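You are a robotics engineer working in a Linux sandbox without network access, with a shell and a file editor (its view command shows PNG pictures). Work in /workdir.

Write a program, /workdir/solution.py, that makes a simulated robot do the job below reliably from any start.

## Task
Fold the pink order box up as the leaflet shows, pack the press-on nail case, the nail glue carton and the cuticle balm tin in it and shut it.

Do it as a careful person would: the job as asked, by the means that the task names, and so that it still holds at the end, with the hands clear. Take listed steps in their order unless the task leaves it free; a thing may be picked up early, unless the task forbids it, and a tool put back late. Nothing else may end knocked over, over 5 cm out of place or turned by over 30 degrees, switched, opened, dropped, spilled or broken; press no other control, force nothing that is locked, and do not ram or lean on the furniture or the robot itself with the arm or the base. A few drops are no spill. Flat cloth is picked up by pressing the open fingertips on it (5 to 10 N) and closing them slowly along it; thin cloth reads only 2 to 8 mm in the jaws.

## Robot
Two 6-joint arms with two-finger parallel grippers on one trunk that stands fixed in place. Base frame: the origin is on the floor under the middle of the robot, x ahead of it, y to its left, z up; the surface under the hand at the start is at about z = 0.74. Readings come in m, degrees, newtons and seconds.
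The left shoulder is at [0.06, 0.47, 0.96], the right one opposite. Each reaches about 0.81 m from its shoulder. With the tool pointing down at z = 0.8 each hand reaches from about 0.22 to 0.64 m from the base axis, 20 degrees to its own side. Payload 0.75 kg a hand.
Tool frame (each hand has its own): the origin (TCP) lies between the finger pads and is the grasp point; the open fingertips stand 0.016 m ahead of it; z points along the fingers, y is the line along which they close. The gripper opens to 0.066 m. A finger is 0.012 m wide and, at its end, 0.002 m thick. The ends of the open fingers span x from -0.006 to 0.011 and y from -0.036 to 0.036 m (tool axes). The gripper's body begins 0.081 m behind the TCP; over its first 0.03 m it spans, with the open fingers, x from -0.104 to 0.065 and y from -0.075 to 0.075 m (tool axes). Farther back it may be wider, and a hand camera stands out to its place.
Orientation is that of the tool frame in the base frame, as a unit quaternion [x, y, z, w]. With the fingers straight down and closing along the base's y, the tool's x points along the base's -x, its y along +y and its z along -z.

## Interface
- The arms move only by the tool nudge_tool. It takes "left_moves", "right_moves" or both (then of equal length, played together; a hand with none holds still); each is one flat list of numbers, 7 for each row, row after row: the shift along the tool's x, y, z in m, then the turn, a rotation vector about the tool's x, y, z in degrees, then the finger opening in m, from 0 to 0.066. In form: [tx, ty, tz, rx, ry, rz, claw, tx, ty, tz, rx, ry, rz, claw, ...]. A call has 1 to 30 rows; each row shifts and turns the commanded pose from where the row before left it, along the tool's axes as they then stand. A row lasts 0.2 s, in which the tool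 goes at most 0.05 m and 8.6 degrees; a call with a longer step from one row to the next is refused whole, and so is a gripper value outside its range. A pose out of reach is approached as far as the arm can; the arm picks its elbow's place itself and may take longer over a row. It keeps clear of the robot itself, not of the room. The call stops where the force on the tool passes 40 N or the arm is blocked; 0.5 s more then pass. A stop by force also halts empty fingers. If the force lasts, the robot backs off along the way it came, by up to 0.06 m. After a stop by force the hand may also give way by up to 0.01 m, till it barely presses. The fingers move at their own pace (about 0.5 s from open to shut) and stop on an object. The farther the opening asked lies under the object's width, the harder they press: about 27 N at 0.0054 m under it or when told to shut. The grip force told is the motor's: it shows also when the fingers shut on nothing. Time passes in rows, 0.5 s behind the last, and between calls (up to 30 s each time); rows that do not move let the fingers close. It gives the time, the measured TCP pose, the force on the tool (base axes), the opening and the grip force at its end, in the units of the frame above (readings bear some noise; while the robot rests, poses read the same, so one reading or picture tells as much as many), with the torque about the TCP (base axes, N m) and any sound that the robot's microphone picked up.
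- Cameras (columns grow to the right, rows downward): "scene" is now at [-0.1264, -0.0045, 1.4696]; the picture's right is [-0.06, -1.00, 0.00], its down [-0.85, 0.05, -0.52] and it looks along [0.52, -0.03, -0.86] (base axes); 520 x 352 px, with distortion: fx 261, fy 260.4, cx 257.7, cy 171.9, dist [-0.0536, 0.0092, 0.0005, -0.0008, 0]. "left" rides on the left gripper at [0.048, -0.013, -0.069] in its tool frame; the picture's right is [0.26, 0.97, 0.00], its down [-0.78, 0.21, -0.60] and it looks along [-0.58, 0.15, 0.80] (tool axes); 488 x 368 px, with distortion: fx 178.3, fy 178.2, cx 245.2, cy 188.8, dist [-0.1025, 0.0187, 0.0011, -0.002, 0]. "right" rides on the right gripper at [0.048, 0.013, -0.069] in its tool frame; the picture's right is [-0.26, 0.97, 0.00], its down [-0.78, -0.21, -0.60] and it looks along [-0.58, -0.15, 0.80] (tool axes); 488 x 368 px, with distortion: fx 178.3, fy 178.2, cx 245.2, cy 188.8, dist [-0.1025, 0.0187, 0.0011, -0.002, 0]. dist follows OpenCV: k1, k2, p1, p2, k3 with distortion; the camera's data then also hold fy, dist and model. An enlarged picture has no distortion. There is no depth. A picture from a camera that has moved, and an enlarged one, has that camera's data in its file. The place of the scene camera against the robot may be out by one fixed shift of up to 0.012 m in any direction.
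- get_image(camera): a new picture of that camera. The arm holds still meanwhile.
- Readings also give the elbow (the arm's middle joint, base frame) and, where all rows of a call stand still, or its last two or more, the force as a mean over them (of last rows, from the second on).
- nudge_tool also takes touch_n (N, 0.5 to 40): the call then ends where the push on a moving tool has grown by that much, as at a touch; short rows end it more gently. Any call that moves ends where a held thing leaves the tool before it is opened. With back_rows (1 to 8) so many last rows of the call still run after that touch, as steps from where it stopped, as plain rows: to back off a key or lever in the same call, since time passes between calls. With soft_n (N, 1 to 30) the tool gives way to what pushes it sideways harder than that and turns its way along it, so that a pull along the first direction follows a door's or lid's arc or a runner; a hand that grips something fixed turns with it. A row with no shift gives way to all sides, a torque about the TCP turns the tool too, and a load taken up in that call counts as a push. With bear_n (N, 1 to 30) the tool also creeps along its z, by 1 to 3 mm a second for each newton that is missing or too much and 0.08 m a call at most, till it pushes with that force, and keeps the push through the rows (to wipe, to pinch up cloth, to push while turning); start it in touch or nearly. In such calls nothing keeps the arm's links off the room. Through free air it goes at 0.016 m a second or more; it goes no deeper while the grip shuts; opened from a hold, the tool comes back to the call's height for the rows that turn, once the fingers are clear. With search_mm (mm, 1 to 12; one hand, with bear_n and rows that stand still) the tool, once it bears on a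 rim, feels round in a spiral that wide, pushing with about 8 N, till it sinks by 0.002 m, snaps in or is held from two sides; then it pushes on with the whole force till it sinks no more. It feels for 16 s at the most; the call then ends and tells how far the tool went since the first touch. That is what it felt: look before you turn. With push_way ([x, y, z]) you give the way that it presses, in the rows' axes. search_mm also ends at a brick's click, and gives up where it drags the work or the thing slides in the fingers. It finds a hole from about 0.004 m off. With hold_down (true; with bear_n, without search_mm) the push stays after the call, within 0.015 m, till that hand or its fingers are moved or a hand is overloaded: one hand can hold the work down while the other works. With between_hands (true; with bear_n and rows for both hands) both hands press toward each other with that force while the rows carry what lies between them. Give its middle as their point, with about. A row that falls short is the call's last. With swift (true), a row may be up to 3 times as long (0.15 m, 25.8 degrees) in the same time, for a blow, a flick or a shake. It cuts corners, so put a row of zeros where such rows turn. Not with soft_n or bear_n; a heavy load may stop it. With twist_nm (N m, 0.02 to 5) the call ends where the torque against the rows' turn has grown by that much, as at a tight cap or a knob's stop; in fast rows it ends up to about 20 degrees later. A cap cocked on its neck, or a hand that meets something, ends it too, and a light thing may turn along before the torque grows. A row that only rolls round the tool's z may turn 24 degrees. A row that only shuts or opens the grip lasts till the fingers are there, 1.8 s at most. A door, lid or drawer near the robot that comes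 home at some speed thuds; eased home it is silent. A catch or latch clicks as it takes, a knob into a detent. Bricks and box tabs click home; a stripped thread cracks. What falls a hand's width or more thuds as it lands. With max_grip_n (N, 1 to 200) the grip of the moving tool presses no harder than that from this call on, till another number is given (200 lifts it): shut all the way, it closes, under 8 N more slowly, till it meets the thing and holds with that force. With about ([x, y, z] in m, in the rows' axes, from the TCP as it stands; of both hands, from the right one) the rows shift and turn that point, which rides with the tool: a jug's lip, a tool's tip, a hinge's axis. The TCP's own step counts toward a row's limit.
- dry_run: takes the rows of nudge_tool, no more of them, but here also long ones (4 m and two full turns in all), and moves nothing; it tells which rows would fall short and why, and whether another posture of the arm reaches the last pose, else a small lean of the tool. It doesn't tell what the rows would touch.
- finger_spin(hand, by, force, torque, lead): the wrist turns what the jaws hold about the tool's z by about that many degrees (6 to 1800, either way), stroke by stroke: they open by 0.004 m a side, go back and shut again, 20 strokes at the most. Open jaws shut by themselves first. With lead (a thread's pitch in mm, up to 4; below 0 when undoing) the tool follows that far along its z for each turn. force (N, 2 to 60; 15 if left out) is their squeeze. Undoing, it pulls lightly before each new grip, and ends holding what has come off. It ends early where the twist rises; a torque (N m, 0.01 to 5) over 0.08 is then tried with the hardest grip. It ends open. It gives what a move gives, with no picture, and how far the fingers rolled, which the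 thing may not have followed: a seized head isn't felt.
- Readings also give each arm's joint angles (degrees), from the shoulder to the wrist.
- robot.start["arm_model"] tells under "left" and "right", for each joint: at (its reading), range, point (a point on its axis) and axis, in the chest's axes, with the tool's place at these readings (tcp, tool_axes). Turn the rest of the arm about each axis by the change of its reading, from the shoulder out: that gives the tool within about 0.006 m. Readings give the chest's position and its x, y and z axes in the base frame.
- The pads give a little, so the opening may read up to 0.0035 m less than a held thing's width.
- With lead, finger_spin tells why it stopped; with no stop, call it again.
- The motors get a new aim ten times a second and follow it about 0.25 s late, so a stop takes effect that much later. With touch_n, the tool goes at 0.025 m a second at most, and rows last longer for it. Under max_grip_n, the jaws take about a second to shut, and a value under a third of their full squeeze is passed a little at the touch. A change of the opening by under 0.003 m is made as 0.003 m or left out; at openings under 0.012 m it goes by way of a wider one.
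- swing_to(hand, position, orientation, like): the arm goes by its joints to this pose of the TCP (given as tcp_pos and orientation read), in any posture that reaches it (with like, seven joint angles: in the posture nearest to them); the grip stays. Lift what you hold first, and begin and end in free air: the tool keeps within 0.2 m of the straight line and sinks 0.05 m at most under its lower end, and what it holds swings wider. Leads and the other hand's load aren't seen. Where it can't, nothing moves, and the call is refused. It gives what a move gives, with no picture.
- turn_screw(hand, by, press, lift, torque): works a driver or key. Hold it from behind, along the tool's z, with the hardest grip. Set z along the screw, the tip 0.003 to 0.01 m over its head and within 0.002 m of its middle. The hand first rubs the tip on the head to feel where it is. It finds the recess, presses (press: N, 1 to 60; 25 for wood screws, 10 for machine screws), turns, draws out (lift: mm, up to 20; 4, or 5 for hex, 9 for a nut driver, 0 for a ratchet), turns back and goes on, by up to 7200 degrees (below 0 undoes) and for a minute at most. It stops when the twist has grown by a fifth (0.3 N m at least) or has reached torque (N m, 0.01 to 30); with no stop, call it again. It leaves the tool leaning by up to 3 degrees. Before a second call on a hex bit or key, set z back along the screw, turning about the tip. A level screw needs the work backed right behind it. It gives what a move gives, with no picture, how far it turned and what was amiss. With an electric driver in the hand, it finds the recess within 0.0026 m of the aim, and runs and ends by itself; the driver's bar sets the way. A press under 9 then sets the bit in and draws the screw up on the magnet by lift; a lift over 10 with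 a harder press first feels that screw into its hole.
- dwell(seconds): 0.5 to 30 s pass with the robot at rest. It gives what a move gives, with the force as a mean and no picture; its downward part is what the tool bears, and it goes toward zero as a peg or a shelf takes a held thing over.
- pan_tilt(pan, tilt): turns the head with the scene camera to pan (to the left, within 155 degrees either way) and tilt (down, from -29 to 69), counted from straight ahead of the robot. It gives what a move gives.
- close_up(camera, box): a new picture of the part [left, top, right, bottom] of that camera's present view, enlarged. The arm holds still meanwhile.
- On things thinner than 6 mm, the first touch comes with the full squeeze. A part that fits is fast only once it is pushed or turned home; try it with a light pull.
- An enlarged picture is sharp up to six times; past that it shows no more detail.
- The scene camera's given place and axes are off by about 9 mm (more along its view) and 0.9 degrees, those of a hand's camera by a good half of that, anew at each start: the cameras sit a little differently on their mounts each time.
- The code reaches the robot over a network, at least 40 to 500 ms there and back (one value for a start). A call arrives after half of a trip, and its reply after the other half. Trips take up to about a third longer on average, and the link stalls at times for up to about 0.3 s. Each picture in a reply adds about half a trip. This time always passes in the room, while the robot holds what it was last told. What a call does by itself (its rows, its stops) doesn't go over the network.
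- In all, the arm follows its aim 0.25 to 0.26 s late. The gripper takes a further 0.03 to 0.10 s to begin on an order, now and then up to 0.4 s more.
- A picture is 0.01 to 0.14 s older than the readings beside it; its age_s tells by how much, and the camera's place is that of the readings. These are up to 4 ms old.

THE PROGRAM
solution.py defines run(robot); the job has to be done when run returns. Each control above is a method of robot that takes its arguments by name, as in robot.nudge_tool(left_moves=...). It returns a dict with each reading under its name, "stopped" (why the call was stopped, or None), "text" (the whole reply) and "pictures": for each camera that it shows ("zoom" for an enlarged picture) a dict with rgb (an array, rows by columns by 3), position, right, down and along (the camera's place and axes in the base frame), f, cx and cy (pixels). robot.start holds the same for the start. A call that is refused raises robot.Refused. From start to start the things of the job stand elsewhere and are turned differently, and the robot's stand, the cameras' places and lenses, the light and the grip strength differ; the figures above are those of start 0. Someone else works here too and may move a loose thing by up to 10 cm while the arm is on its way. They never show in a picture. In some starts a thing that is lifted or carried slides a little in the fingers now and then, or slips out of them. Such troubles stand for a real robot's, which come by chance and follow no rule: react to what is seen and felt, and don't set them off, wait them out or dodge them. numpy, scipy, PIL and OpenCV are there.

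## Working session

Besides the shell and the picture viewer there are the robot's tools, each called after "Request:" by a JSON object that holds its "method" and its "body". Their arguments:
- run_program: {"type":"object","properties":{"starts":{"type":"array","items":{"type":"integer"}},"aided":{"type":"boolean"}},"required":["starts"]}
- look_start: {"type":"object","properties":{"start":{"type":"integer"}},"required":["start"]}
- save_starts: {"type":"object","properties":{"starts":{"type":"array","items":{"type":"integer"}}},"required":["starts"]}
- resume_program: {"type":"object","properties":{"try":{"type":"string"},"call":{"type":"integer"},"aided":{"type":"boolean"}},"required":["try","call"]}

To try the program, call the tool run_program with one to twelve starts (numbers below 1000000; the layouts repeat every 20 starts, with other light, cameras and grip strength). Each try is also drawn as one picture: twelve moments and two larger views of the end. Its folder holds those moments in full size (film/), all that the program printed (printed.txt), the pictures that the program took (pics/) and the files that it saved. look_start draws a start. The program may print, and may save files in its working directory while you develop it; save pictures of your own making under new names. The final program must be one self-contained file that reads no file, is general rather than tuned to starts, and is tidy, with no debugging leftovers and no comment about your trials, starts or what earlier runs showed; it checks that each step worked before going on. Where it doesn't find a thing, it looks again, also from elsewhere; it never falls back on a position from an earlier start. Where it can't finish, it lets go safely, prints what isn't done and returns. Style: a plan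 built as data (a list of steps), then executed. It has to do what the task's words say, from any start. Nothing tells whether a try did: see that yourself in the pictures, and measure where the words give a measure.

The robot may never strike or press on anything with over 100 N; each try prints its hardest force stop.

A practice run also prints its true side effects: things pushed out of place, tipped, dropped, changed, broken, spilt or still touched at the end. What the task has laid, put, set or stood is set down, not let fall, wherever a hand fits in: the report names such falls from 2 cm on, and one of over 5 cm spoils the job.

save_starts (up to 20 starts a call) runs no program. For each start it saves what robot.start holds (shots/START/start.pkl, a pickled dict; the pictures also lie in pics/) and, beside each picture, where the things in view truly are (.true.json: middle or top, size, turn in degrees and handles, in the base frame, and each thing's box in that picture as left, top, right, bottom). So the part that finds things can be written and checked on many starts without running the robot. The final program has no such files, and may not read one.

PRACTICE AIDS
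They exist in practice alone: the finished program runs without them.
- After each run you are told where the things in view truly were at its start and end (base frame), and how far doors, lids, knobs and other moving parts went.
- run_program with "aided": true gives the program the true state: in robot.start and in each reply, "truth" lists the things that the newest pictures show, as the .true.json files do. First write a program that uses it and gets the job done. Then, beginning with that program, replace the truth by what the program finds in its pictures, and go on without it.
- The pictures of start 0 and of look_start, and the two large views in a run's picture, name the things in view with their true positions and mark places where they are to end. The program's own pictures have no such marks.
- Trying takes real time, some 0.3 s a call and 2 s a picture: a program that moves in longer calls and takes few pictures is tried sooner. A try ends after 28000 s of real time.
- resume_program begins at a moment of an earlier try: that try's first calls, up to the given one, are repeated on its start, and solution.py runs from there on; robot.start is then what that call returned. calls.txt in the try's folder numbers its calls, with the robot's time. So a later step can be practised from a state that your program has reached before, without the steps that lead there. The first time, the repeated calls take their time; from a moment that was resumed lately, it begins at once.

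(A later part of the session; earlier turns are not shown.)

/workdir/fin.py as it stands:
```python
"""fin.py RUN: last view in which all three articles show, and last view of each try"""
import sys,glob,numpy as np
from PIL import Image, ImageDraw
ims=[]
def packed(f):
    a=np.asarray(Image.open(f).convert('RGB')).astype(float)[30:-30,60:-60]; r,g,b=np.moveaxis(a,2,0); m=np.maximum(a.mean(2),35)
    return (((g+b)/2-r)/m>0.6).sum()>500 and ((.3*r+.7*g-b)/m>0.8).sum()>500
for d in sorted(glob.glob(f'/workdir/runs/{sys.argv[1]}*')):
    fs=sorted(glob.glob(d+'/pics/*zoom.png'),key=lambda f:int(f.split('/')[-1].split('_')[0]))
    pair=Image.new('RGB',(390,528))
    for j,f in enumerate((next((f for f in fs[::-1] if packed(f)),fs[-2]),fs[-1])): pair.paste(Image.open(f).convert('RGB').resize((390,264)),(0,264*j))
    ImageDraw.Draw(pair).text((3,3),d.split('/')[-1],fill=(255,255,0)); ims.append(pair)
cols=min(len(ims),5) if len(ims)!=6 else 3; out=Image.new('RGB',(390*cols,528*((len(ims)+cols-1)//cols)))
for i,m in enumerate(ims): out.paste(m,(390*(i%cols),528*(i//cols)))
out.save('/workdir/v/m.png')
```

View /workdir/v/m.png

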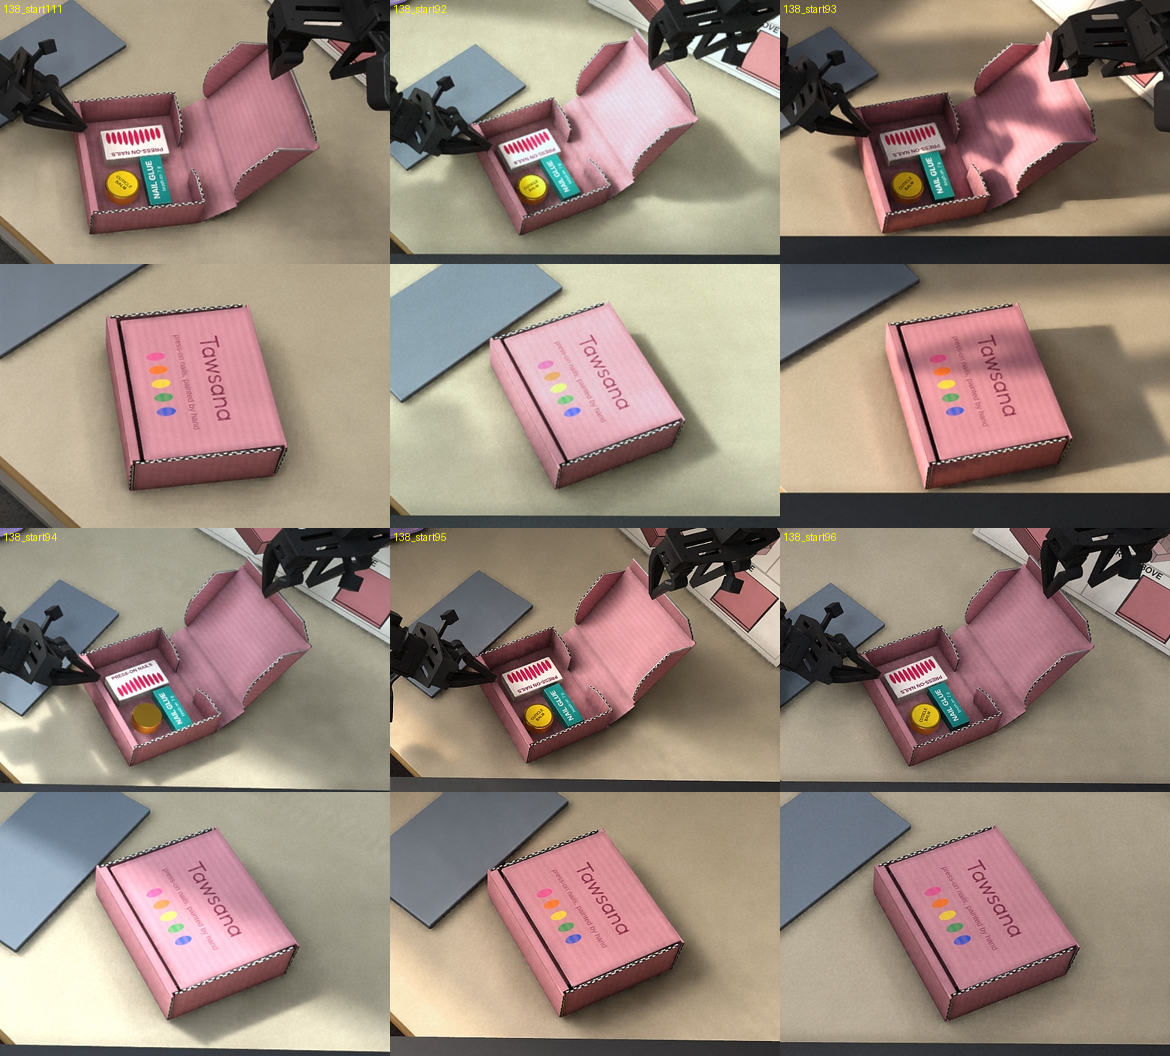

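Request:
{"method": "run_program", "body": {"starts": [97,98,99,100,101,102], "aided": false}}

```text
start 97: the program ran to its end; ended at 2582 s after 1241 calls; force stops 0; side effects: none; picture: runs/139_start97/film.png
truly, at the start (base frame, m): pink order box middle [0.309, -0.151, 0.741], turned -125.0 degrees; press-on nail case middle [0.545, -0.031, 0.756], turned -133.0 degrees; pink order box inside top [0.311, -0.152, 0.743], turned -125.0 degrees; nail glue carton middle [0.486, 0.024, 0.756], turned -133.0 degrees; cuticle balm tin middle [0.431, 0.075, 0.756], turned -133.0 degrees; pink order box back wall middle [0.383, -0.203, 0.741], turned to -0.0 degrees (shut 90.0, open 0.0); pink order box right back ear middle [0.322, -0.289, 0.741], turned to 0.0 degrees (shut 90.0, open 0.0); pink order box lid middle [0.453, -0.252, 0.741], turned to -0.0 degrees (shut 90.0, open 0.0); pink order box right lid wing middle [0.401, -0.331, 0.741], turned to 0.0 degrees (shut 90.0, open 0.0); pink order box right side middle [0.249, -0.238, 0.741], turned to -0.0 degrees (shut 90.0, open 0.0); pink order box left back ear middle [0.443, -0.117, 0.741], turned to 0.0 degrees (shut 90.0, open 0.0); pink order box left lid wing middle [0.509, -0.176, 0.741], turned to 0.0 degrees (shut 90.0, open 0.0); pink order box lid flap middle [0.519, -0.298, 0.741], turned to 0.0 degrees (shut 90.0, open 0.0); pink order box left side middle [0.37, -0.065, 0.741], turned to -0.0 degrees (shut 90.0, open 0.0); pink order box left front ear middle [0.294, -0.012, 0.741], turned to -0.0 degrees (shut 90.0, open 0.0); pink order box front wall middle [0.235, -0.1, 0.741], turned to -0.0 degrees (shut 90.0, open 0.0)
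truly, at the end (base frame, m): pink order box middle [0.356, -0.128, 0.741], turned -180.0 degrees; press-on nail case middle [0.386, -0.129, 0.751], turned -89.0 degrees; pink order box inside top [0.356, -0.13, 0.743], turned -180.0 degrees; pink order box right back ear middle [0.301, -0.192, 0.765], turned to 89.4 degrees (shut 90.0, open 0.0); pink order box back wall middle [0.356, -0.196, 0.765], turned to 87.4 degrees (shut 90.0, open 0.0); pink order box left back ear middle [0.411, -0.191, 0.764], turned to 89.5 degrees (shut 90.0, open 0.0); pink order box lid middle [0.356, -0.135, 0.787], turned to 93.8 degrees (shut 90.0, open 0.0); pink order box right lid wing middle [0.278, -0.133, 0.77], turned to 88.3 degrees (shut 90.0, open 0.0); pink order box right side middle [0.275, -0.129, 0.765], turned to 90.3 degrees (shut 90.0, open 0.0); order box leaflet middle [0.625, -0.402, 0.873], turned -119.0 degrees; pink order box left lid wing middle [0.433, -0.132, 0.77], turned to 88.6 degrees (shut 90.0, open 0.0); pink order box left side middle [0.437, -0.127, 0.765], turned to 91.4 degrees (shut 90.0, open 0.0); pink order box wall top middle [0.356, -0.065, 0.788], turned to 93.9 degrees (shut 90.0, open 0.0); pink order box lid flap middle [0.356, -0.073, 0.767], turned to 85.7 degrees (shut 90.0, open 0.0); pink order box right front ear middle [0.303, -0.065, 0.765], turned to 89.6 degrees (shut 90.0, open 0.0); pink order box inner wall middle [0.356, -0.068, 0.765], turned to 85.3 degrees (shut 90.0, open 0.0)
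truly, parts that move: pink order box back wall turns from 90 (shut) to 0 (open) degrees: -0 at the start, -1.4 to 87.4 on the way, 87.4 at the end; pink order box right back ear turns from 90 (shut) to 0 (open) degrees: 0 at the start, -27.9 to 157.9 on the way, 89.4 at the end; pink order box lid turns from 90 (shut) to 0 (open) degrees: -0 at the start, -1.5 to 93.9 on the way, 93.8 at the end; pink order box right lid wing turns from 90 (shut) to 0 (open) degrees: 0 at the start, 0 to 151 on the way, 88.3 at the end; pink order box right side turns from 90 (shut) to 0 (open) degrees: -0 at the start, -0 to 146.5 on the way, 90.3 at the end; pink order box left back ear turns from 90 (shut) to 0 (open) degrees: 0 at the start, -69.7 to 156.9 on the way, 89.5 at the end; pink order box left lid wing turns from 90 (shut) to 0 (open) degrees: 0 at the start, 0 to 150.4 on the way, 88.6 at the end; pink order box lid flap turns from 90 (shut) to 0 (open) degrees: 0 at the start, -16.1 to 116 on the way, 85.7 at the end
Done: stand both sides up.
Done: turn the four ears in.
Done: raise the front wall and lock the inner wall.
Done: raise the back wall and the lid.
Done: fold the lid's wings in.
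Done: fold the lid's flap in.
Trouble with the press-on nail case: it has been moved.
Done: pack the three articles.
Done: shut the lid.

start 98: the program ran to its end; ended at 2429 s after 1058 calls; force stops 0; side effects: none; picture: runs/139_start98/film.png
truly, at the start (base frame, m): pink order box middle [0.308, -0.204, 0.741], turned -133.0 degrees; press-on nail case middle [0.547, -0.086, 0.756], turned -122.0 degrees; pink order box inside top [0.309, -0.205, 0.743], turned -133.0 degrees; nail glue carton middle [0.479, -0.043, 0.756], turned -122.0 degrees; cuticle balm tin middle [0.416, -0.003, 0.756], turned -122.0 degrees; pink order box left front ear middle [0.312, -0.064, 0.741], turned to -0.0 degrees (shut 90.0, open 0.0); pink order box back wall middle [0.375, -0.265, 0.741], turned to -0.0 degrees (shut 90.0, open 0.0); pink order box lid middle [0.437, -0.323, 0.741], turned to -0.0 degrees (shut 90.0, open 0.0); pink order box right back ear middle [0.303, -0.342, 0.741], turned to 0.0 degrees (shut 90.0, open 0.0); pink order box right lid wing middle [0.375, -0.394, 0.741], turned to 0.0 degrees (shut 90.0, open 0.0); order board middle [0.479, -0.043, 0.744], turned -122.0 degrees; pink order box left side middle [0.38, -0.127, 0.741], turned to -0.0 degrees (shut 90.0, open 0.0); pink order box right side middle [0.237, -0.281, 0.741], turned to -0.0 degrees (shut 90.0, open 0.0); pink order box left back ear middle [0.445, -0.188, 0.741], turned to 0.0 degrees (shut 90.0, open 0.0); pink order box left lid wing middle [0.503, -0.255, 0.741], turned to 0.0 degrees (shut 90.0, open 0.0); pink order box lid flap middle [0.496, -0.377, 0.741], turned to 0.0 degrees (shut 90.0, open 0.0)
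truly, at the end (base frame, m): pink order box middle [0.319, -0.142, 0.741], turned -147.0 degrees; pink order box inside top [0.32, -0.144, 0.743], turned -147.0 degrees; pink order box right back ear middle [0.308, -0.225, 0.764], turned to 89.5 degrees (shut 90.0, open 0.0); pink order box right lid wing middle [0.257, -0.188, 0.77], turned to 89.2 degrees (shut 90.0, open 0.0); pink order box back wall middle [0.356, -0.199, 0.765], turned to 87.3 degrees (shut 90.0, open 0.0); pink order box right side middle [0.252, -0.187, 0.765], turned to 91.4 degrees (shut 90.0, open 0.0); pink order box lid middle [0.323, -0.148, 0.788], turned to 93.3 degrees (shut 90.0, open 0.0); order box leaflet middle [0.578, -0.502, 0.873], turned -139.0 degrees; pink order box left back ear middle [0.4, -0.166, 0.765], turned to 89.4 degrees (shut 90.0, open 0.0); pink order box right front ear middle [0.241, -0.118, 0.764], turned to 89.6 degrees (shut 90.0, open 0.0); pink order box wall top middle [0.285, -0.089, 0.788], turned to 93.6 degrees (shut 90.0, open 0.0); pink order box lid flap middle [0.289, -0.096, 0.768], turned to 86.2 degrees (shut 90.0, open 0.0); pink order box inner wall middle [0.287, -0.092, 0.765], turned to 85.5 degrees (shut 90.0, open 0.0); pink order box left lid wing middle [0.386, -0.104, 0.77], turned to 88.8 degrees (shut 90.0, open 0.0); pink order box front wall middle [0.283, -0.086, 0.765], turned to 89.4 degrees (shut 90.0, open 0.0); pink order box left side middle [0.387, -0.098, 0.765], turned to 90.8 degrees (shut 90.0, open 0.0)
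truly, parts that move: pink order box left front ear turns from 90 (shut) to 0 (open) degrees: -0 at the start, -59.4 to 157.8 on the way, 89.6 at the end; pink order box back wall turns from 90 (shut) to 0 (open) degrees: -0 at the start, -0.7 to 87.3 on the way, 87.3 at the end; pink order box lid turns from 90 (shut) to 0 (open) degrees: -0 at the start, -0 to 93.4 on the way, 93.3 at the end; pink order box right back ear turns from 90 (shut) to 0 (open) degrees: 0 at the start, -55.7 to 157.9 on the way, 89.5 at the end; pink order box right lid wing turns from 90 (shut) to 0 (open) degrees: 0 at the start, 0 to 150.2 on the way, 89.2 at the end; pink order box left side turns from 90 (shut) to 0 (open) degrees: -0 at the start, -0 to 154.8 on the way, 90.8 at the end; pink order box right side turns from 90 (shut) to 0 (open) degrees: -0 at the start, -0 to 153.6 on the way, 91.4 at the end; pink order box left back ear turns from 90 (shut) to 0 (open) degrees: 0 at the start, -59.4 to 157.2 on the way, 89.4 at the end
Trouble with the left side: the left finger slipped or stuck.
Done: stand both sides up.
Done: turn the four ears in.
Done: raise the front wall and lock the inner wall.
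Done: raise the back wall and the lid.
Done: fold the lid's wings in.
Done: fold the lid's flap in.
Done: pack the three articles.
Done: shut the lid.

start 99: the program ran to its end; ended at 2169 s after 944 calls; force stops 0; side effects: none; picture: runs/139_start99/film.png
truly, at the start (base frame, m): pink order box middle [0.359, 0.096, 0.741], turned -107.0 degrees; press-on nail case middle [0.453, 0.309, 0.756], turned -89.0 degrees; pink order box inside top [0.361, 0.095, 0.743], turned -107.0 degrees; nail glue carton middle [0.373, 0.308, 0.756], turned -89.0 degrees; cuticle balm tin middle [0.298, 0.307, 0.756], turned -89.0 degrees; pink order box right front ear middle [0.241, 0.021, 0.741], turned to -0.0 degrees (shut 90.0, open 0.0); pink order box right side middle [0.329, -0.005, 0.741], turned to -0.0 degrees (shut 90.0, open 0.0); pink order box front wall middle [0.273, 0.121, 0.741], turned to -0.0 degrees (shut 90.0, open 0.0); pink order box wall top middle [0.247, 0.129, 0.741], turned to -0.0 degrees (shut 90.0, open 0.0); pink order box inner wall middle [0.221, 0.137, 0.741], turned to 0.0 degrees (shut 90.0, open 0.0); pink order box right back ear middle [0.415, -0.03, 0.741], turned to 0.0 degrees (shut 90.0, open 0.0); pink order box back wall middle [0.446, 0.07, 0.741], turned to -0.0 degrees (shut 90.0, open 0.0); pink order box left front ear middle [0.3, 0.223, 0.741], turned to -0.0 degrees (shut 90.0, open 0.0); pink order box left side middle [0.389, 0.196, 0.741], turned to -0.0 degrees (shut 90.0, open 0.0); order board middle [0.373, 0.308, 0.744], turned -89.0 degrees; pink order box right lid wing middle [0.503, -0.046, 0.741], turned to 0.0 degrees (shut 90.0, open 0.0)
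truly, at the end (base frame, m): pink order box middle [0.404, -0.019, 0.741], turned -166.0 degrees; press-on nail case middle [0.437, -0.012, 0.751], turned 105.0 degrees; pink order box inside top [0.404, -0.021, 0.743], turned -166.0 degrees; nail glue carton middle [0.384, -0.047, 0.751], turned 14.0 degrees; cuticle balm tin middle [0.37, -0.008, 0.752], turned -164.0 degrees; order board middle [0.373, 0.308, 0.744], turned -89.0 degrees; towel middle [0.533, 0.594, 0.762], its own corners [[0.627, 0.651, 0.744], [0.539, 0.599, 0.743], [0.374, 0.561, 0.763], [0.589, 0.666, 0.758]], 30% lying open; pink order box right back ear middle [0.366, -0.094, 0.765], turned to 89.4 degrees (shut 90.0, open 0.0); pink order box back wall middle [0.421, -0.085, 0.765], turned to 87.4 degrees (shut 90.0, open 0.0); pink order box wall top middle [0.388, 0.042, 0.788], turned to 93.8 degrees (shut 90.0, open 0.0); pink order box right lid wing middle [0.33, -0.043, 0.769], turned to 89.1 degrees (shut 90.0, open 0.0); pink order box right side middle [0.325, -0.04, 0.765], turned to 89.8 degrees (shut 90.0, open 0.0); pink order box front wall middle [0.387, 0.046, 0.765], turned to 89.4 degrees (shut 90.0, open 0.0); pink order box left front ear middle [0.438, 0.055, 0.764], turned to 89.6 degrees (shut 90.0, open 0.0); pink order box inner wall middle [0.389, 0.039, 0.765], turned to 85.3 degrees (shut 90.0, open 0.0); pink order box right front ear middle [0.337, 0.029, 0.765], turned to 89.6 degrees (shut 90.0, open 0.0)
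truly, parts that move: pink order box right front ear turns from 90 (shut) to 0 (open) degrees: -0 at the start, -37.2 to 156.2 on the way, 89.6 at the end; pink order box right side turns from 90 (shut) to 0 (open) degrees: -0 at the start, -0 to 148.7 on the way, 89.8 at the end; pink order box front wall turns from 90 (shut) to 0 (open) degrees: -0 at the start, -0.1 to 91.4 on the way, 89.4 at the end; pink order box wall top turns from 90 (shut) to 0 (open) degrees: -0 at the start, -0.3 to 98.6 on the way, 93.8 at the end; pink order box inner wall turns from 90 (shut) to 0 (open) degrees: 0 at the start, 0 to 99.2 on the way, 85.3 at the end; pink order box right back ear turns from 90 (shut) to 0 (open) degrees: 0 at the start, -37.1 to 156.6 on the way, 89.4 at the end; pink order box back wall turns from 90 (shut) to 0 (open) degrees: -0 at the start, -2.5 to 87.4 on the way, 87.4 at the end; pink order box left front ear turns from 90 (shut) to 0 (open) degrees: -0 at the start, -45.1 to 157.1 on the way, 89.6 at the end
Done: stand both sides up.
Done: turn the four ears in.
Done: raise the front wall and lock the inner wall.
Done: raise the back wall and the lid.
Done: fold the lid's wings in.
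Done: fold the lid's flap in.
Done: pack the three articles.
Done: shut the lid.

start 100: the program ran to its end; ended at 2214 s after 1010 calls; force stops 0; side effects: none; picture: runs/139_start100/film.png
truly, at the start (base frame, m): pink order box middle [0.342, -0.198, 0.741], turned -127.0 degrees; press-on nail case middle [0.564, -0.064, 0.756], turned -140.0 degrees; pink order box inside top [0.343, -0.199, 0.743], turned -127.0 degrees; nail glue carton middle [0.513, -0.003, 0.756], turned -140.0 degrees; cuticle balm tin middle [0.464, 0.055, 0.756], turned -140.0 degrees; pink order box back wall middle [0.414, -0.253, 0.741], turned to -0.0 degrees (shut 90.0, open 0.0); pink order box right side middle [0.278, -0.282, 0.741], turned to -0.0 degrees (shut 90.0, open 0.0); pink order box right back ear middle [0.35, -0.336, 0.741], turned to 0.0 degrees (shut 90.0, open 0.0); pink order box left front ear middle [0.332, -0.059, 0.741], turned to -0.0 degrees (shut 90.0, open 0.0); pink order box front wall middle [0.27, -0.144, 0.741], turned to -0.0 degrees (shut 90.0, open 0.0); pink order box right front ear middle [0.205, -0.226, 0.741], turned to -0.0 degrees (shut 90.0, open 0.0); pink order box left side middle [0.406, -0.115, 0.741], turned to -0.0 degrees (shut 90.0, open 0.0); pink order box lid middle [0.481, -0.304, 0.741], turned to -0.0 degrees (shut 90.0, open 0.0); pink order box wall top middle [0.249, -0.127, 0.741], turned to -0.0 degrees (shut 90.0, open 0.0); pink order box left back ear middle [0.477, -0.169, 0.741], turned to 0.0 degrees (shut 90.0, open 0.0); pink order box right lid wing middle [0.426, -0.381, 0.741], turned to 0.0 degrees (shut 90.0, open 0.0)
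truly, at the end (base frame, m): pink order box middle [0.346, -0.112, 0.741], turned -156.0 degrees; pink order box inside top [0.346, -0.113, 0.743], turned -156.0 degrees; pink order box right back ear middle [0.321, -0.192, 0.764], turned to 89.5 degrees (shut 90.0, open 0.0); pink order box back wall middle [0.373, -0.174, 0.765], turned to 87.4 degrees (shut 90.0, open 0.0); pink order box right lid wing middle [0.277, -0.147, 0.769], turned to 88.2 degrees (shut 90.0, open 0.0); pink order box right side middle [0.271, -0.144, 0.765], turned to 91.1 degrees (shut 90.0, open 0.0); pink order box lid middle [0.349, -0.118, 0.786], turned to 94.7 degrees (shut 90.0, open 0.0); pink order box left back ear middle [0.422, -0.148, 0.765], turned to 89.4 degrees (shut 90.0, open 0.0); order box leaflet middle [0.645, -0.468, 0.873], turned -150.0 degrees; pink order box wall top middle [0.32, -0.054, 0.788], turned to 93.3 degrees (shut 90.0, open 0.0); pink order box left lid wing middle [0.419, -0.085, 0.769], turned to 87.9 degrees (shut 90.0, open 0.0); pink order box lid flap middle [0.324, -0.061, 0.765], turned to 84.6 degrees (shut 90.0, open 0.0); pink order box inner wall middle [0.322, -0.057, 0.765], turned to 86.1 degrees (shut 90.0, open 0.0); pink order box left side middle [0.421, -0.079, 0.765], turned to 89.7 degrees (shut 90.0, open 0.0); pink order box front wall middle [0.319, -0.051, 0.765], turned to 89.4 degrees (shut 90.0, open 0.0)
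truly, parts that move: pink order box back wall turns from 90 (shut) to 0 (open) degrees: -0 at the start, -0.4 to 87.4 on the way, 87.4 at the end; pink order box right side turns from 90 (shut) to 0 (open) degrees: -0 at the start, -0 to 153.1 on the way, 91.1 at the end; pink order box right back ear turns from 90 (shut) to 0 (open) degrees: 0 at the start, -53.8 to 158 on the way, 89.5 at the end; pink order box left front ear turns from 90 (shut) to 0 (open) degrees: -0 at the start, -27.9 to 155.9 on the way, 89.6 at the end; pink order box front wall turns from 90 (shut) to 0 (open) degrees: -0 at the start, -1.5 to 91.4 on the way, 89.4 at the end; pink order box right front ear turns from 90 (shut) to 0 (open) degrees: -0 at the start, -53.9 to 156.8 on the way, 89.6 at the end; pink order box left side turns from 90 (shut) to 0 (open) degrees: -0 at the start, -0 to 146.6 on the way, 89.7 at the end; pink order box lid turns from 90 (shut) to 0 (open) degrees: -0 at the start, -0.1 to 94.8 on the way, 94.7 at the end
Done: stand both sides up.
Done: turn the four ears in.
Done: raise the front wall and lock the inner wall.
Done: raise the back wall and the lid.
Done: fold the lid's wings in.
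Done: fold the lid's flap in.
Done: pack the three articles.
Done: shut the lid.

start 101: the program ran to its end; ended at 2526 s after 1115 calls; force stops 0; side effects: none; picture: runs/139_start101/film.png
truly, at the start (base frame, m): pink order box middle [0.309, -0.133, 0.741], turned -152.0 degrees; press-on nail case middle [0.516, 0.0, 0.756], turned -134.0 degrees; pink order box inside top [0.31, -0.135, 0.743], turned -152.0 degrees; nail glue carton middle [0.459, 0.056, 0.756], turned -134.0 degrees; cuticle balm tin middle [0.405, 0.108, 0.756], turned -134.0 degrees; pink order box left front ear middle [0.357, -0.002, 0.741], turned to -0.0 degrees (shut 90.0, open 0.0); order board middle [0.459, 0.056, 0.744], turned -134.0 degrees; pink order box inner wall middle [0.241, -0.007, 0.741], turned to 0.0 degrees (shut 90.0, open 0.0); pink order box wall top middle [0.253, -0.03, 0.741], turned to -0.0 degrees (shut 90.0, open 0.0); pink order box front wall middle [0.266, -0.054, 0.741], turned to -0.0 degrees (shut 90.0, open 0.0); pink order box left side middle [0.401, -0.084, 0.741], turned to -0.0 degrees (shut 90.0, open 0.0); pink order box back wall middle [0.351, -0.213, 0.741], turned to -0.0 degrees (shut 90.0, open 0.0); pink order box right side middle [0.216, -0.183, 0.741], turned to -0.0 degrees (shut 90.0, open 0.0); pink order box left back ear middle [0.444, -0.163, 0.741], turned to 0.0 degrees (shut 90.0, open 0.0); pink order box right back ear middle [0.259, -0.262, 0.741], turned to 0.0 degrees (shut 90.0, open 0.0); pink order box lid middle [0.392, -0.288, 0.741], turned to -0.0 degrees (shut 90.0, open 0.0)
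truly, at the end (base frame, m): pink order box middle [0.355, -0.096, 0.741], turned 172.0 degrees; pink order box inside top [0.354, -0.097, 0.743], turned 172.0 degrees; pink order box back wall middle [0.345, -0.163, 0.765], turned to 87.4 degrees (shut 90.0, open 0.0); pink order box right back ear middle [0.292, -0.151, 0.764], turned to 89.5 degrees (shut 90.0, open 0.0); pink order box left back ear middle [0.4, -0.167, 0.765], turned to 89.4 degrees (shut 90.0, open 0.0); order box leaflet middle [0.618, -0.419, 0.873], turned -124.0 degrees; pink order box lid middle [0.354, -0.103, 0.786], turned to 94.8 degrees (shut 90.0, open 0.0); pink order box right lid wing middle [0.277, -0.09, 0.768], turned to 88.5 degrees (shut 90.0, open 0.0); pink order box right side middle [0.275, -0.084, 0.765], turned to 91.2 degrees (shut 90.0, open 0.0); pink order box left lid wing middle [0.431, -0.112, 0.768], turned to 88.0 degrees (shut 90.0, open 0.0); pink order box left side middle [0.435, -0.107, 0.765], turned to 89.8 degrees (shut 90.0, open 0.0); pink order box wall top middle [0.364, -0.033, 0.789], turned to 89.5 degrees (shut 90.0, open 0.0); pink order box lid flap middle [0.363, -0.041, 0.765], turned to 84.7 degrees (shut 90.0, open 0.0)
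truly, parts that move: pink order box left front ear turns from 90 (shut) to 0 (open) degrees: -0 at the start, -27.9 to 156.3 on the way, 89.6 at the end; pink order box inner wall turns from 90 (shut) to 0 (open) degrees: 0 at the start, 0 to 109.8 on the way, 89.8 at the end; pink order box wall top turns from 90 (shut) to 0 (open) degrees: -0 at the start, -0.2 to 98 on the way, 89.5 at the end; pink order box front wall turns from 90 (shut) to 0 (open) degrees: -0 at the start, -1.4 to 91.4 on the way, 89.4 at the end; pink order box left side turns from 90 (shut) to 0 (open) degrees: -0 at the start, -0 to 146.5 on the way, 89.8 at the end; pink order box back wall turns from 90 (shut) to 0 (open) degrees: -0 at the start, -1.8 to 87.4 on the way, 87.4 at the end; pink order box right side turns from 90 (shut) to 0 (open) degrees: -0 at the start, -0 to 153.2 on the way, 91.2 at the end; pink order box left back ear turns from 90 (shut) to 0 (open) degrees: 0 at the start, -27.9 to 157.9 on the way, 89.4 at the end
Done: stand both sides up.
Done: turn the four ears in.
Done: raise the front wall and lock the inner wall.
Done: raise the back wall and the lid.
Done: fold the lid's wings in.
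Done: fold the lid's flap in.
Done: pack the three articles.
Done: shut the lid.

start 102: the program ran to its end; ended at 2420 s after 1086 calls; force stops 0; side effects: none; picture: runs/139_start102/film.png
truly, at the start (base frame, m): pink order box middle [0.328, -0.141, 0.741], turned -164.0 degrees; press-on nail case middle [0.521, 0.009, 0.756], turned -131.0 degrees; pink order box inside top [0.329, -0.142, 0.743], turned -164.0 degrees; nail glue carton middle [0.461, 0.062, 0.756], turned -131.0 degrees; cuticle balm tin middle [0.405, 0.111, 0.756], turned -131.0 degrees; order board middle [0.461, 0.062, 0.744], turned -131.0 degrees; pink order box back wall middle [0.353, -0.228, 0.741], turned to -0.0 degrees (shut 90.0, open 0.0); pink order box left front ear middle [0.404, -0.023, 0.741], turned to -0.0 degrees (shut 90.0, open 0.0); pink order box left back ear middle [0.454, -0.199, 0.741], turned to 0.0 degrees (shut 90.0, open 0.0); pink order box lid middle [0.376, -0.31, 0.741], turned to -0.0 degrees (shut 90.0, open 0.0); pink order box left side middle [0.429, -0.112, 0.741], turned to -0.0 degrees (shut 90.0, open 0.0); pink order box inner wall middle [0.289, -0.003, 0.741], turned to 0.0 degrees (shut 90.0, open 0.0); pink order box right back ear middle [0.251, -0.256, 0.741], turned to 0.0 degrees (shut 90.0, open 0.0); pink order box left lid wing middle [0.467, -0.287, 0.741], turned to 0.0 degrees (shut 90.0, open 0.0); pink order box wall top middle [0.296, -0.028, 0.741], turned to -0.0 degrees (shut 90.0, open 0.0); pink order box right side middle [0.227, -0.169, 0.741], turned to -0.0 degrees (shut 90.0, open 0.0)
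truly, at the end (base frame, m): pink order box middle [0.327, -0.134, 0.741], turned -176.0 degrees; pink order box inside top [0.327, -0.135, 0.743], turned -176.0 degrees; nail glue carton middle [0.301, -0.155, 0.751], turned 4.0 degrees; pink order box back wall middle [0.332, -0.201, 0.765], turned to 87.3 degrees (shut 90.0, open 0.0); pink order box left back ear middle [0.387, -0.193, 0.765], turned to 89.4 degrees (shut 90.0, open 0.0); pink order box lid middle [0.328, -0.141, 0.788], turned to 93.3 degrees (shut 90.0, open 0.0); pink order box right lid wing middle [0.25, -0.144, 0.77], turned to 88.6 degrees (shut 90.0, open 0.0); pink order box right side middle [0.246, -0.139, 0.765], turned to 90.7 degrees (shut 90.0, open 0.0); order box leaflet middle [0.609, -0.402, 0.873], turned -134.0 degrees; pink order box left lid wing middle [0.405, -0.133, 0.77], turned to 89.0 degrees (shut 90.0, open 0.0); pink order box left side middle [0.409, -0.128, 0.765], turned to 89.6 degrees (shut 90.0, open 0.0); pink order box wall top middle [0.323, -0.07, 0.788], turned to 92.9 degrees (shut 90.0, open 0.0); pink order box lid flap middle [0.323, -0.079, 0.768], turned to 86.3 degrees (shut 90.0, open 0.0); pink order box right front ear middle [0.271, -0.074, 0.765], turned to 89.6 degrees (shut 90.0, open 0.0); pink order box inner wall middle [0.323, -0.074, 0.765], turned to 86.2 degrees (shut 90.0, open 0.0); pink order box front wall middle [0.323, -0.067, 0.765], turned to 89.4 degrees (shut 90.0, open 0.0)
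truly, parts that move: pink order box back wall turns from 90 (shut) to 0 (open) degrees: -0 at the start, -3 to 87.3 on the way, 87.3 at the end; pink order box left front ear turns from 90 (shut) to 0 (open) degrees: -0 at the start, -24.5 to 155.9 on the way, 89.6 at the end; pink order box left back ear turns from 90 (shut) to 0 (open) degrees: 0 at the start, -24.5 to 158.7 on the way, 89.4 at the end; pink order box lid turns from 90 (shut) to 0 (open) degrees: -0 at the start, -0 to 93.3 on the way, 93.3 at the end; pink order box left side turns from 90 (shut) to 0 (open) degrees: -0 at the start, -0 to 144.8 on the way, 89.6 at the end; pink order box inner wall turns from 90 (shut) to 0 (open) degrees: 0 at the start, 0 to 98.5 on the way, 86.2 at the end; pink order box right back ear turns from 90 (shut) to 0 (open) degrees: 0 at the start, -49.9 to 156.4 on the way, 89.4 at the end; pink order box left lid wing turns from 90 (shut) to 0 (open) degrees: 0 at the start, 0 to 152.1 on the way, 89 at the end
Done: stand both sides up.
Done: turn the four ears in.
Done: raise the front wall and lock the inner wall.
Done: raise the back wall and the lid.
Done: fold the lid's wings in.
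Done: fold the lid's flap in.
Done: pack the three articles.
Done: shut the lid.
```

```bash
cd /workdir && python3 fin.py 139; cp solution.py dev/solution_138.py
```

```text
(no output)
```

View /workdir/v/m.png

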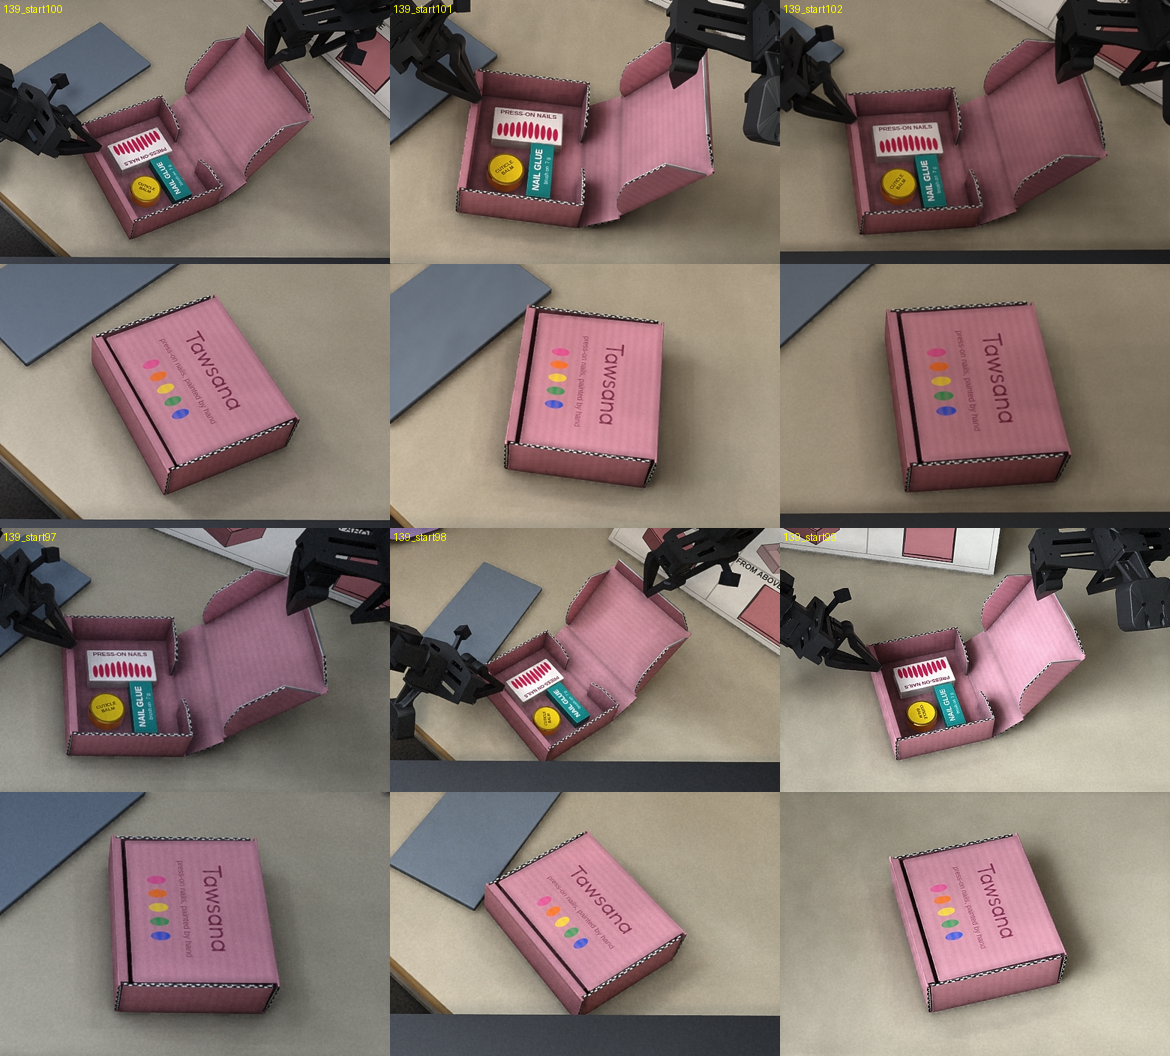

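```bash
cd /workdir && cmp solution.py dev/solution_138.py && echo "same as tested build" && wc -l solution.py && python3 -m py_compile solution.py && echo compiles && echo '--- imports' && grep -nE '^\s*(import|from) ' solution.py && echo '--- file access / truth / leftovers' && grep -nE '\bopen\(|np\.load|np\.save|pickle|imread|imwrite|truth|\.save\(|DEBUG|debug|TODO|XXX' solution.py; echo '--- trial talk'; grep -niE 'trial|\btries\b|start [0-9]|earlier run|practice|\brun [0-9]' solution.py; echo '--- prints'; grep -n 'print(' solution.py
```

```text
same as tested build
2411 solution.py
compiles
--- imports
10:import itertools
11:import re
12:from collections import Counter, namedtuple
13:from functools import cached_property
15:import cv2
16:import numpy as np
17:from scipy.optimize import least_squares
18:from scipy.spatial.transform import Rotation
--- file access / truth / leftovers
--- trial talk
--- prints
992:def footprint(article):
1655:                points = carry(own @ on_table(self.job.found[other.name].place), footprint(other))
2259:            print(f"Trouble with {name}: {trouble}.")
2408:            print(f"Done: {left.pop(0).goal}.")
2411:        print(f"Stopped: {trouble}. Not done: {'; '.join(step.goal for step in left)}.")
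```

```bash
cd /workdir && sed -n 1,60p solution.py && echo ... && tail -n 110 solution.py && ls
```

```text
"""Folds the pink order box as its leaflet shows, packs the three articles and shuts it.

The flat blank first serves to calibrate arms and cameras. Then the steps of PLAN, at the end of this file, are
taken in their order. Each step tells from the measured state of the box which tasks are left. For a task one hand
holds the box down and the other works on it; the box is moved first where they could not reach.

Lengths are in millimetres, angles in degrees and forces in newtons; only the calls to the robot use metres.
The box's axes: x to its right, y from the front wall to the lid, z up from the table.
"""
import itertools
import re
from collections import Counter, namedtuple
from functools import cached_property

import cv2
import numpy as np
from scipy.optimize import least_squares
from scipy.spatial.transform import Rotation

TABLE_Z = 740.0
PLATE_X, PLATE_TOP = 180.0, 836.0
OPEN = 66.0
SIDES = {"left": -1, "right": 1}
X, Y, UP = np.eye(3)
NONE = np.zeros(3)


class Trouble(Exception):
    """Something could not be done as planned."""


# ---------------------------------------------------------------- geometry

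def cos(a):
    return np.cos(np.radians(a))


def sin(a):
    return np.sin(np.radians(a))


def rot_x(a):
    return np.array([[1, 0, 0], [0, cos(a), -sin(a)], [0, sin(a), cos(a)]])


def rot_y(a):
    return np.array([[cos(a), 0, sin(a)], [0, 1, 0], [-sin(a), 0, cos(a)]])


def rot_z(a):
    return np.array([[cos(a), -sin(a), 0], [sin(a), cos(a), 0], [0, 0, 1]])


def rot_vec(v):
    return cv2.Rodrigues(np.radians(np.asarray(v, float)))[0]


def turn_of(R):
    return Rotation.from_matrix(R).as_rotvec(degrees=True)

...
            self.unhook(holder.arm)
            holder.go(aside(choice.hold, 60 * UP), speed=90)
            self.park(holder.arm)

    def advance(self, tasks):
        """Do the first task that can be done here; move the box beforehand where the hands would have too little room."""
        options = [Options(task) for task in tasks]
        for wanted in (7, 2, 0, None):
            choices = [option.choose(self.place) for option in options]
            task, choice = max(zip(tasks, choices), key=lambda pair: min(pair[1].margin, 7))
            if wanted is None or choice.margin >= wanted:
                break
            self.survey()
            transfer = better_station(self, options, max(choice.margin + 3, 0))
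            if not transfer:
                break
            self.attempt("moving the box", self.transfer, transfer)
            self.withdraw()
            self.observe()
        if choice.margin < -2:
            raise Trouble(f"there is no place where the hands could work on the {task.name}")
        smooth = self.attempt("the " + task.name, self.perform, task, choice)
        self.withdraw()
        (self.finished.add if smooth else self.finished.discard)(task.name)
        self.observe(task.chains, 4.0 * smooth, otherwise=task.angles if smooth else {**task.angles, **task.outcome})
        if all(abs(self.angles[name] - angle) < 20 for name, angle in task.felt.items()):
            self.angles.update(task.felt)
        self.attempts.update([task.name, (task.name, spot_of(choice.hold))])
        self.attempts.update((task.name, choice.worker.name, manner) for manner in (choice.style[0], (choice.style, choice.flip)))

    def complete(self, step):
        for _ in range(step.rounds):
            tasks = step.tasks(self)
            if not tasks:
                return
            self.advance(tasks)
        if step.tasks(self):
            raise Trouble("too many attempts failed")


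# ---------------------------------------------------------------- the plan

def sides_left(job):
    return [(RaiseSide if job.angles[side + " side"] > 8 else LiftSide)(job, side) for side in SIDES if job.angles[side + " side"] < 85]


def ears_left(job):
    return [TurnEar(job, side, end) for end in ("back", "front") for side in SIDES if abs(job.angles[f"{side} {end} ear"] - 90.5) > 7]


def front_left(job):
    if job.angles["front"] > 80 and job.angles["top"] + job.angles["inner"] > 160 and (job.rig.clicks or job.attempts["inner wall"] > 3):
        return []
    if job.attempts["front wall"] and job.angles["top"] + job.angles["inner"] > 42:
        return [BuildFront("inner wall", job)]
    return [LiftFront("front edge", job) if on_panel(job.angles, "inner", 0, INNER_EDGE_Y, 0)[2] < 9 else RaiseFront("front wall", job)]


def lid_left(job):
    if job.angles["back"] + job.angles["lid"] > 34:
        return [StandLid("back wall", job)] if job.angles["back"] < job.angles["lid"] + 8 else []
    return [LiftLid("lid's edge", job) if on_panel(job.angles, "flap", 0, EDGE_Y, 0)[2] < 9 else RaiseLid("open lid", job)]


def wings_left(job):
    return [TurnWing(job, side) for side in SIDES if abs(job.angles[side + " wing"] - 92) > 8]


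def flap_left(job, task=BendFlap):
    return [] if 45 < job.angles["flap"] < 68 and job.angles["lid"] < 29 else [task("flap", job)]


def articles_left(job):
    """The first article that has not been set down in its place."""
    for article, found in [(article, job.locate(article)) for article in ARTICLES]:
        spot = carry(inverse(job.box), np.r_[found.place[:2], 0])
        if np.linalg.norm(spot[:2] - article.slot[:2]) > 11 or (article.name not in job.finished and job.attempts[article.name] < 3):
            return [Pack(job, article)]
    return []


def shutting_left(job):
    turn = job.angles["back"] + job.angles["lid"]
    if turn > 160:
        return [] if turn > 176 or (turn > 172 and job.attempts["lid ajar"] > 2) else [PressLid("lid ajar", job)]
    return flap_left(job, BendFlapAgain) or [ShutLid("lid", job)]


Step = namedtuple("Step", "goal tasks rounds")
PLAN = [Step("stand both sides up", sides_left, 20),
        Step("turn the four ears in", ears_left, 10),
        Step("raise the front wall and lock the inner wall", front_left, 18),
        Step("raise the back wall and the lid", lid_left, 12),
        Step("fold the lid's wings in", wings_left, 6),
        Step("fold the lid's flap in", flap_left, 4),
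        Step("pack the three articles", articles_left, 10),
        Step("shut the lid", shutting_left, 9)]


def run(robot):
    job, left = Job(robot), list(PLAN)
    try:
        if not any(job.calibrate() for _ in range(3)):
            raise Trouble("the arms could not be calibrated")
        while left:
            job.complete(left[0])
            print(f"Done: {left.pop(0).goal}.")
    except (Trouble, robot.Refused) as trouble:
        job.attempt("bringing the hands home", job.withdraw)
        print(f"Stopped: {trouble}. Not done: {'; '.join(step.goal for step in left)}.")
__pycache__
an1.py
an2.py
an3.py
an4.py
an5.py
an6.py
build.py
carve.py
dbg.py
dev
dg.py
e.py
e1.py
e_front.py
ed.py
fin.py
geo.py
ld.py
lg.py
maps.py
mk.py
mont.py
o1.txt
o2.txt
pics
pnp.pkl
q.py
q2.py
rect.py
runs
shots
sl.sh
solution.py
src
start0
t.py
t1.py
t10.py
t11.py
t12.py
t13.py
t14.py
t15.py
t16.py
t17.py
t18.py
t19.py
t2.py
t20.py
t21.py
t22.py
t23.py
t3.py
t4.py
t5.py
t6.py
t7.py
t8.py
t9.py
tb.pkl
tb.py
top.py
tops.py
tp.py
util.py
v
x1.py
x10.py
x11.py
x12.py
x13.py
x14.py
x15.py
x16.py
x2.py
x3.py
x4.py
x5.py
x6.py
x7.py
x8.py
x9.py
xf.py
xw.py
```

```bash
cd /workdir && for d in $(ls -dt runs/*/ | head -12); do echo "== $d"; ls $d | tr '\n' ' '; echo; [ -f $d/printed.txt ] && { grep -c '^Done' $d/printed.txt; grep -v '^Done' $d/printed.txt; }; done; ls -t runs | head -30
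```

```text
== runs/139_start97/
calls.txt film film.png pics printed.txt solution.py 
8
Trouble with the press-on nail case: it has been moved.
== runs/139_start101/
calls.txt film film.png pics printed.txt solution.py 
8
== runs/139_start98/
calls.txt film film.png pics printed.txt solution.py 
8
Trouble with the left side: the left finger slipped or stuck.
== runs/139_start102/
calls.txt film film.png pics printed.txt solution.py 
8
== runs/139_start100/
calls.txt film film.png pics printed.txt solution.py 
8
== runs/139_start99/
calls.txt film film.png pics printed.txt solution.py 
8
== runs/138_start94/
calls.txt film film.png pics printed.txt solution.py 
8
Trouble with the cuticle balm tin: it slipped out of the left hand.
== runs/138_start96/
calls.txt film film.png pics printed.txt solution.py 
8
Trouble with the left front ear: a move was stopped: out of reach.
Trouble with letting go: a move was stopped: out of reach.
== runs/138_start95/
calls.txt film film.png pics printed.txt solution.py 
8
Trouble with the left front ear: a move was stopped: out of reach.
== runs/138_start92/
calls.txt film film.png pics printed.txt solution.py 
8
== runs/138_start111/
calls.txt film film.png pics printed.txt solution.py 
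8
== runs/138_start93/
calls.txt film film.png pics printed.txt solution.py 
8
139_start97
139_start101
139_start98
139_start102
139_start100
139_start99
138_start94
138_start96
138_start95
138_start92
138_start111
138_start93
137_start91
136_start91
135_start91
134_start91
133_start91
132_start91
131_start91
130_start87
130_start88
130_start90
130_start86
130_start89
130_start91
129_start82
128_start82
128_start84
128_start83
128_start81
```

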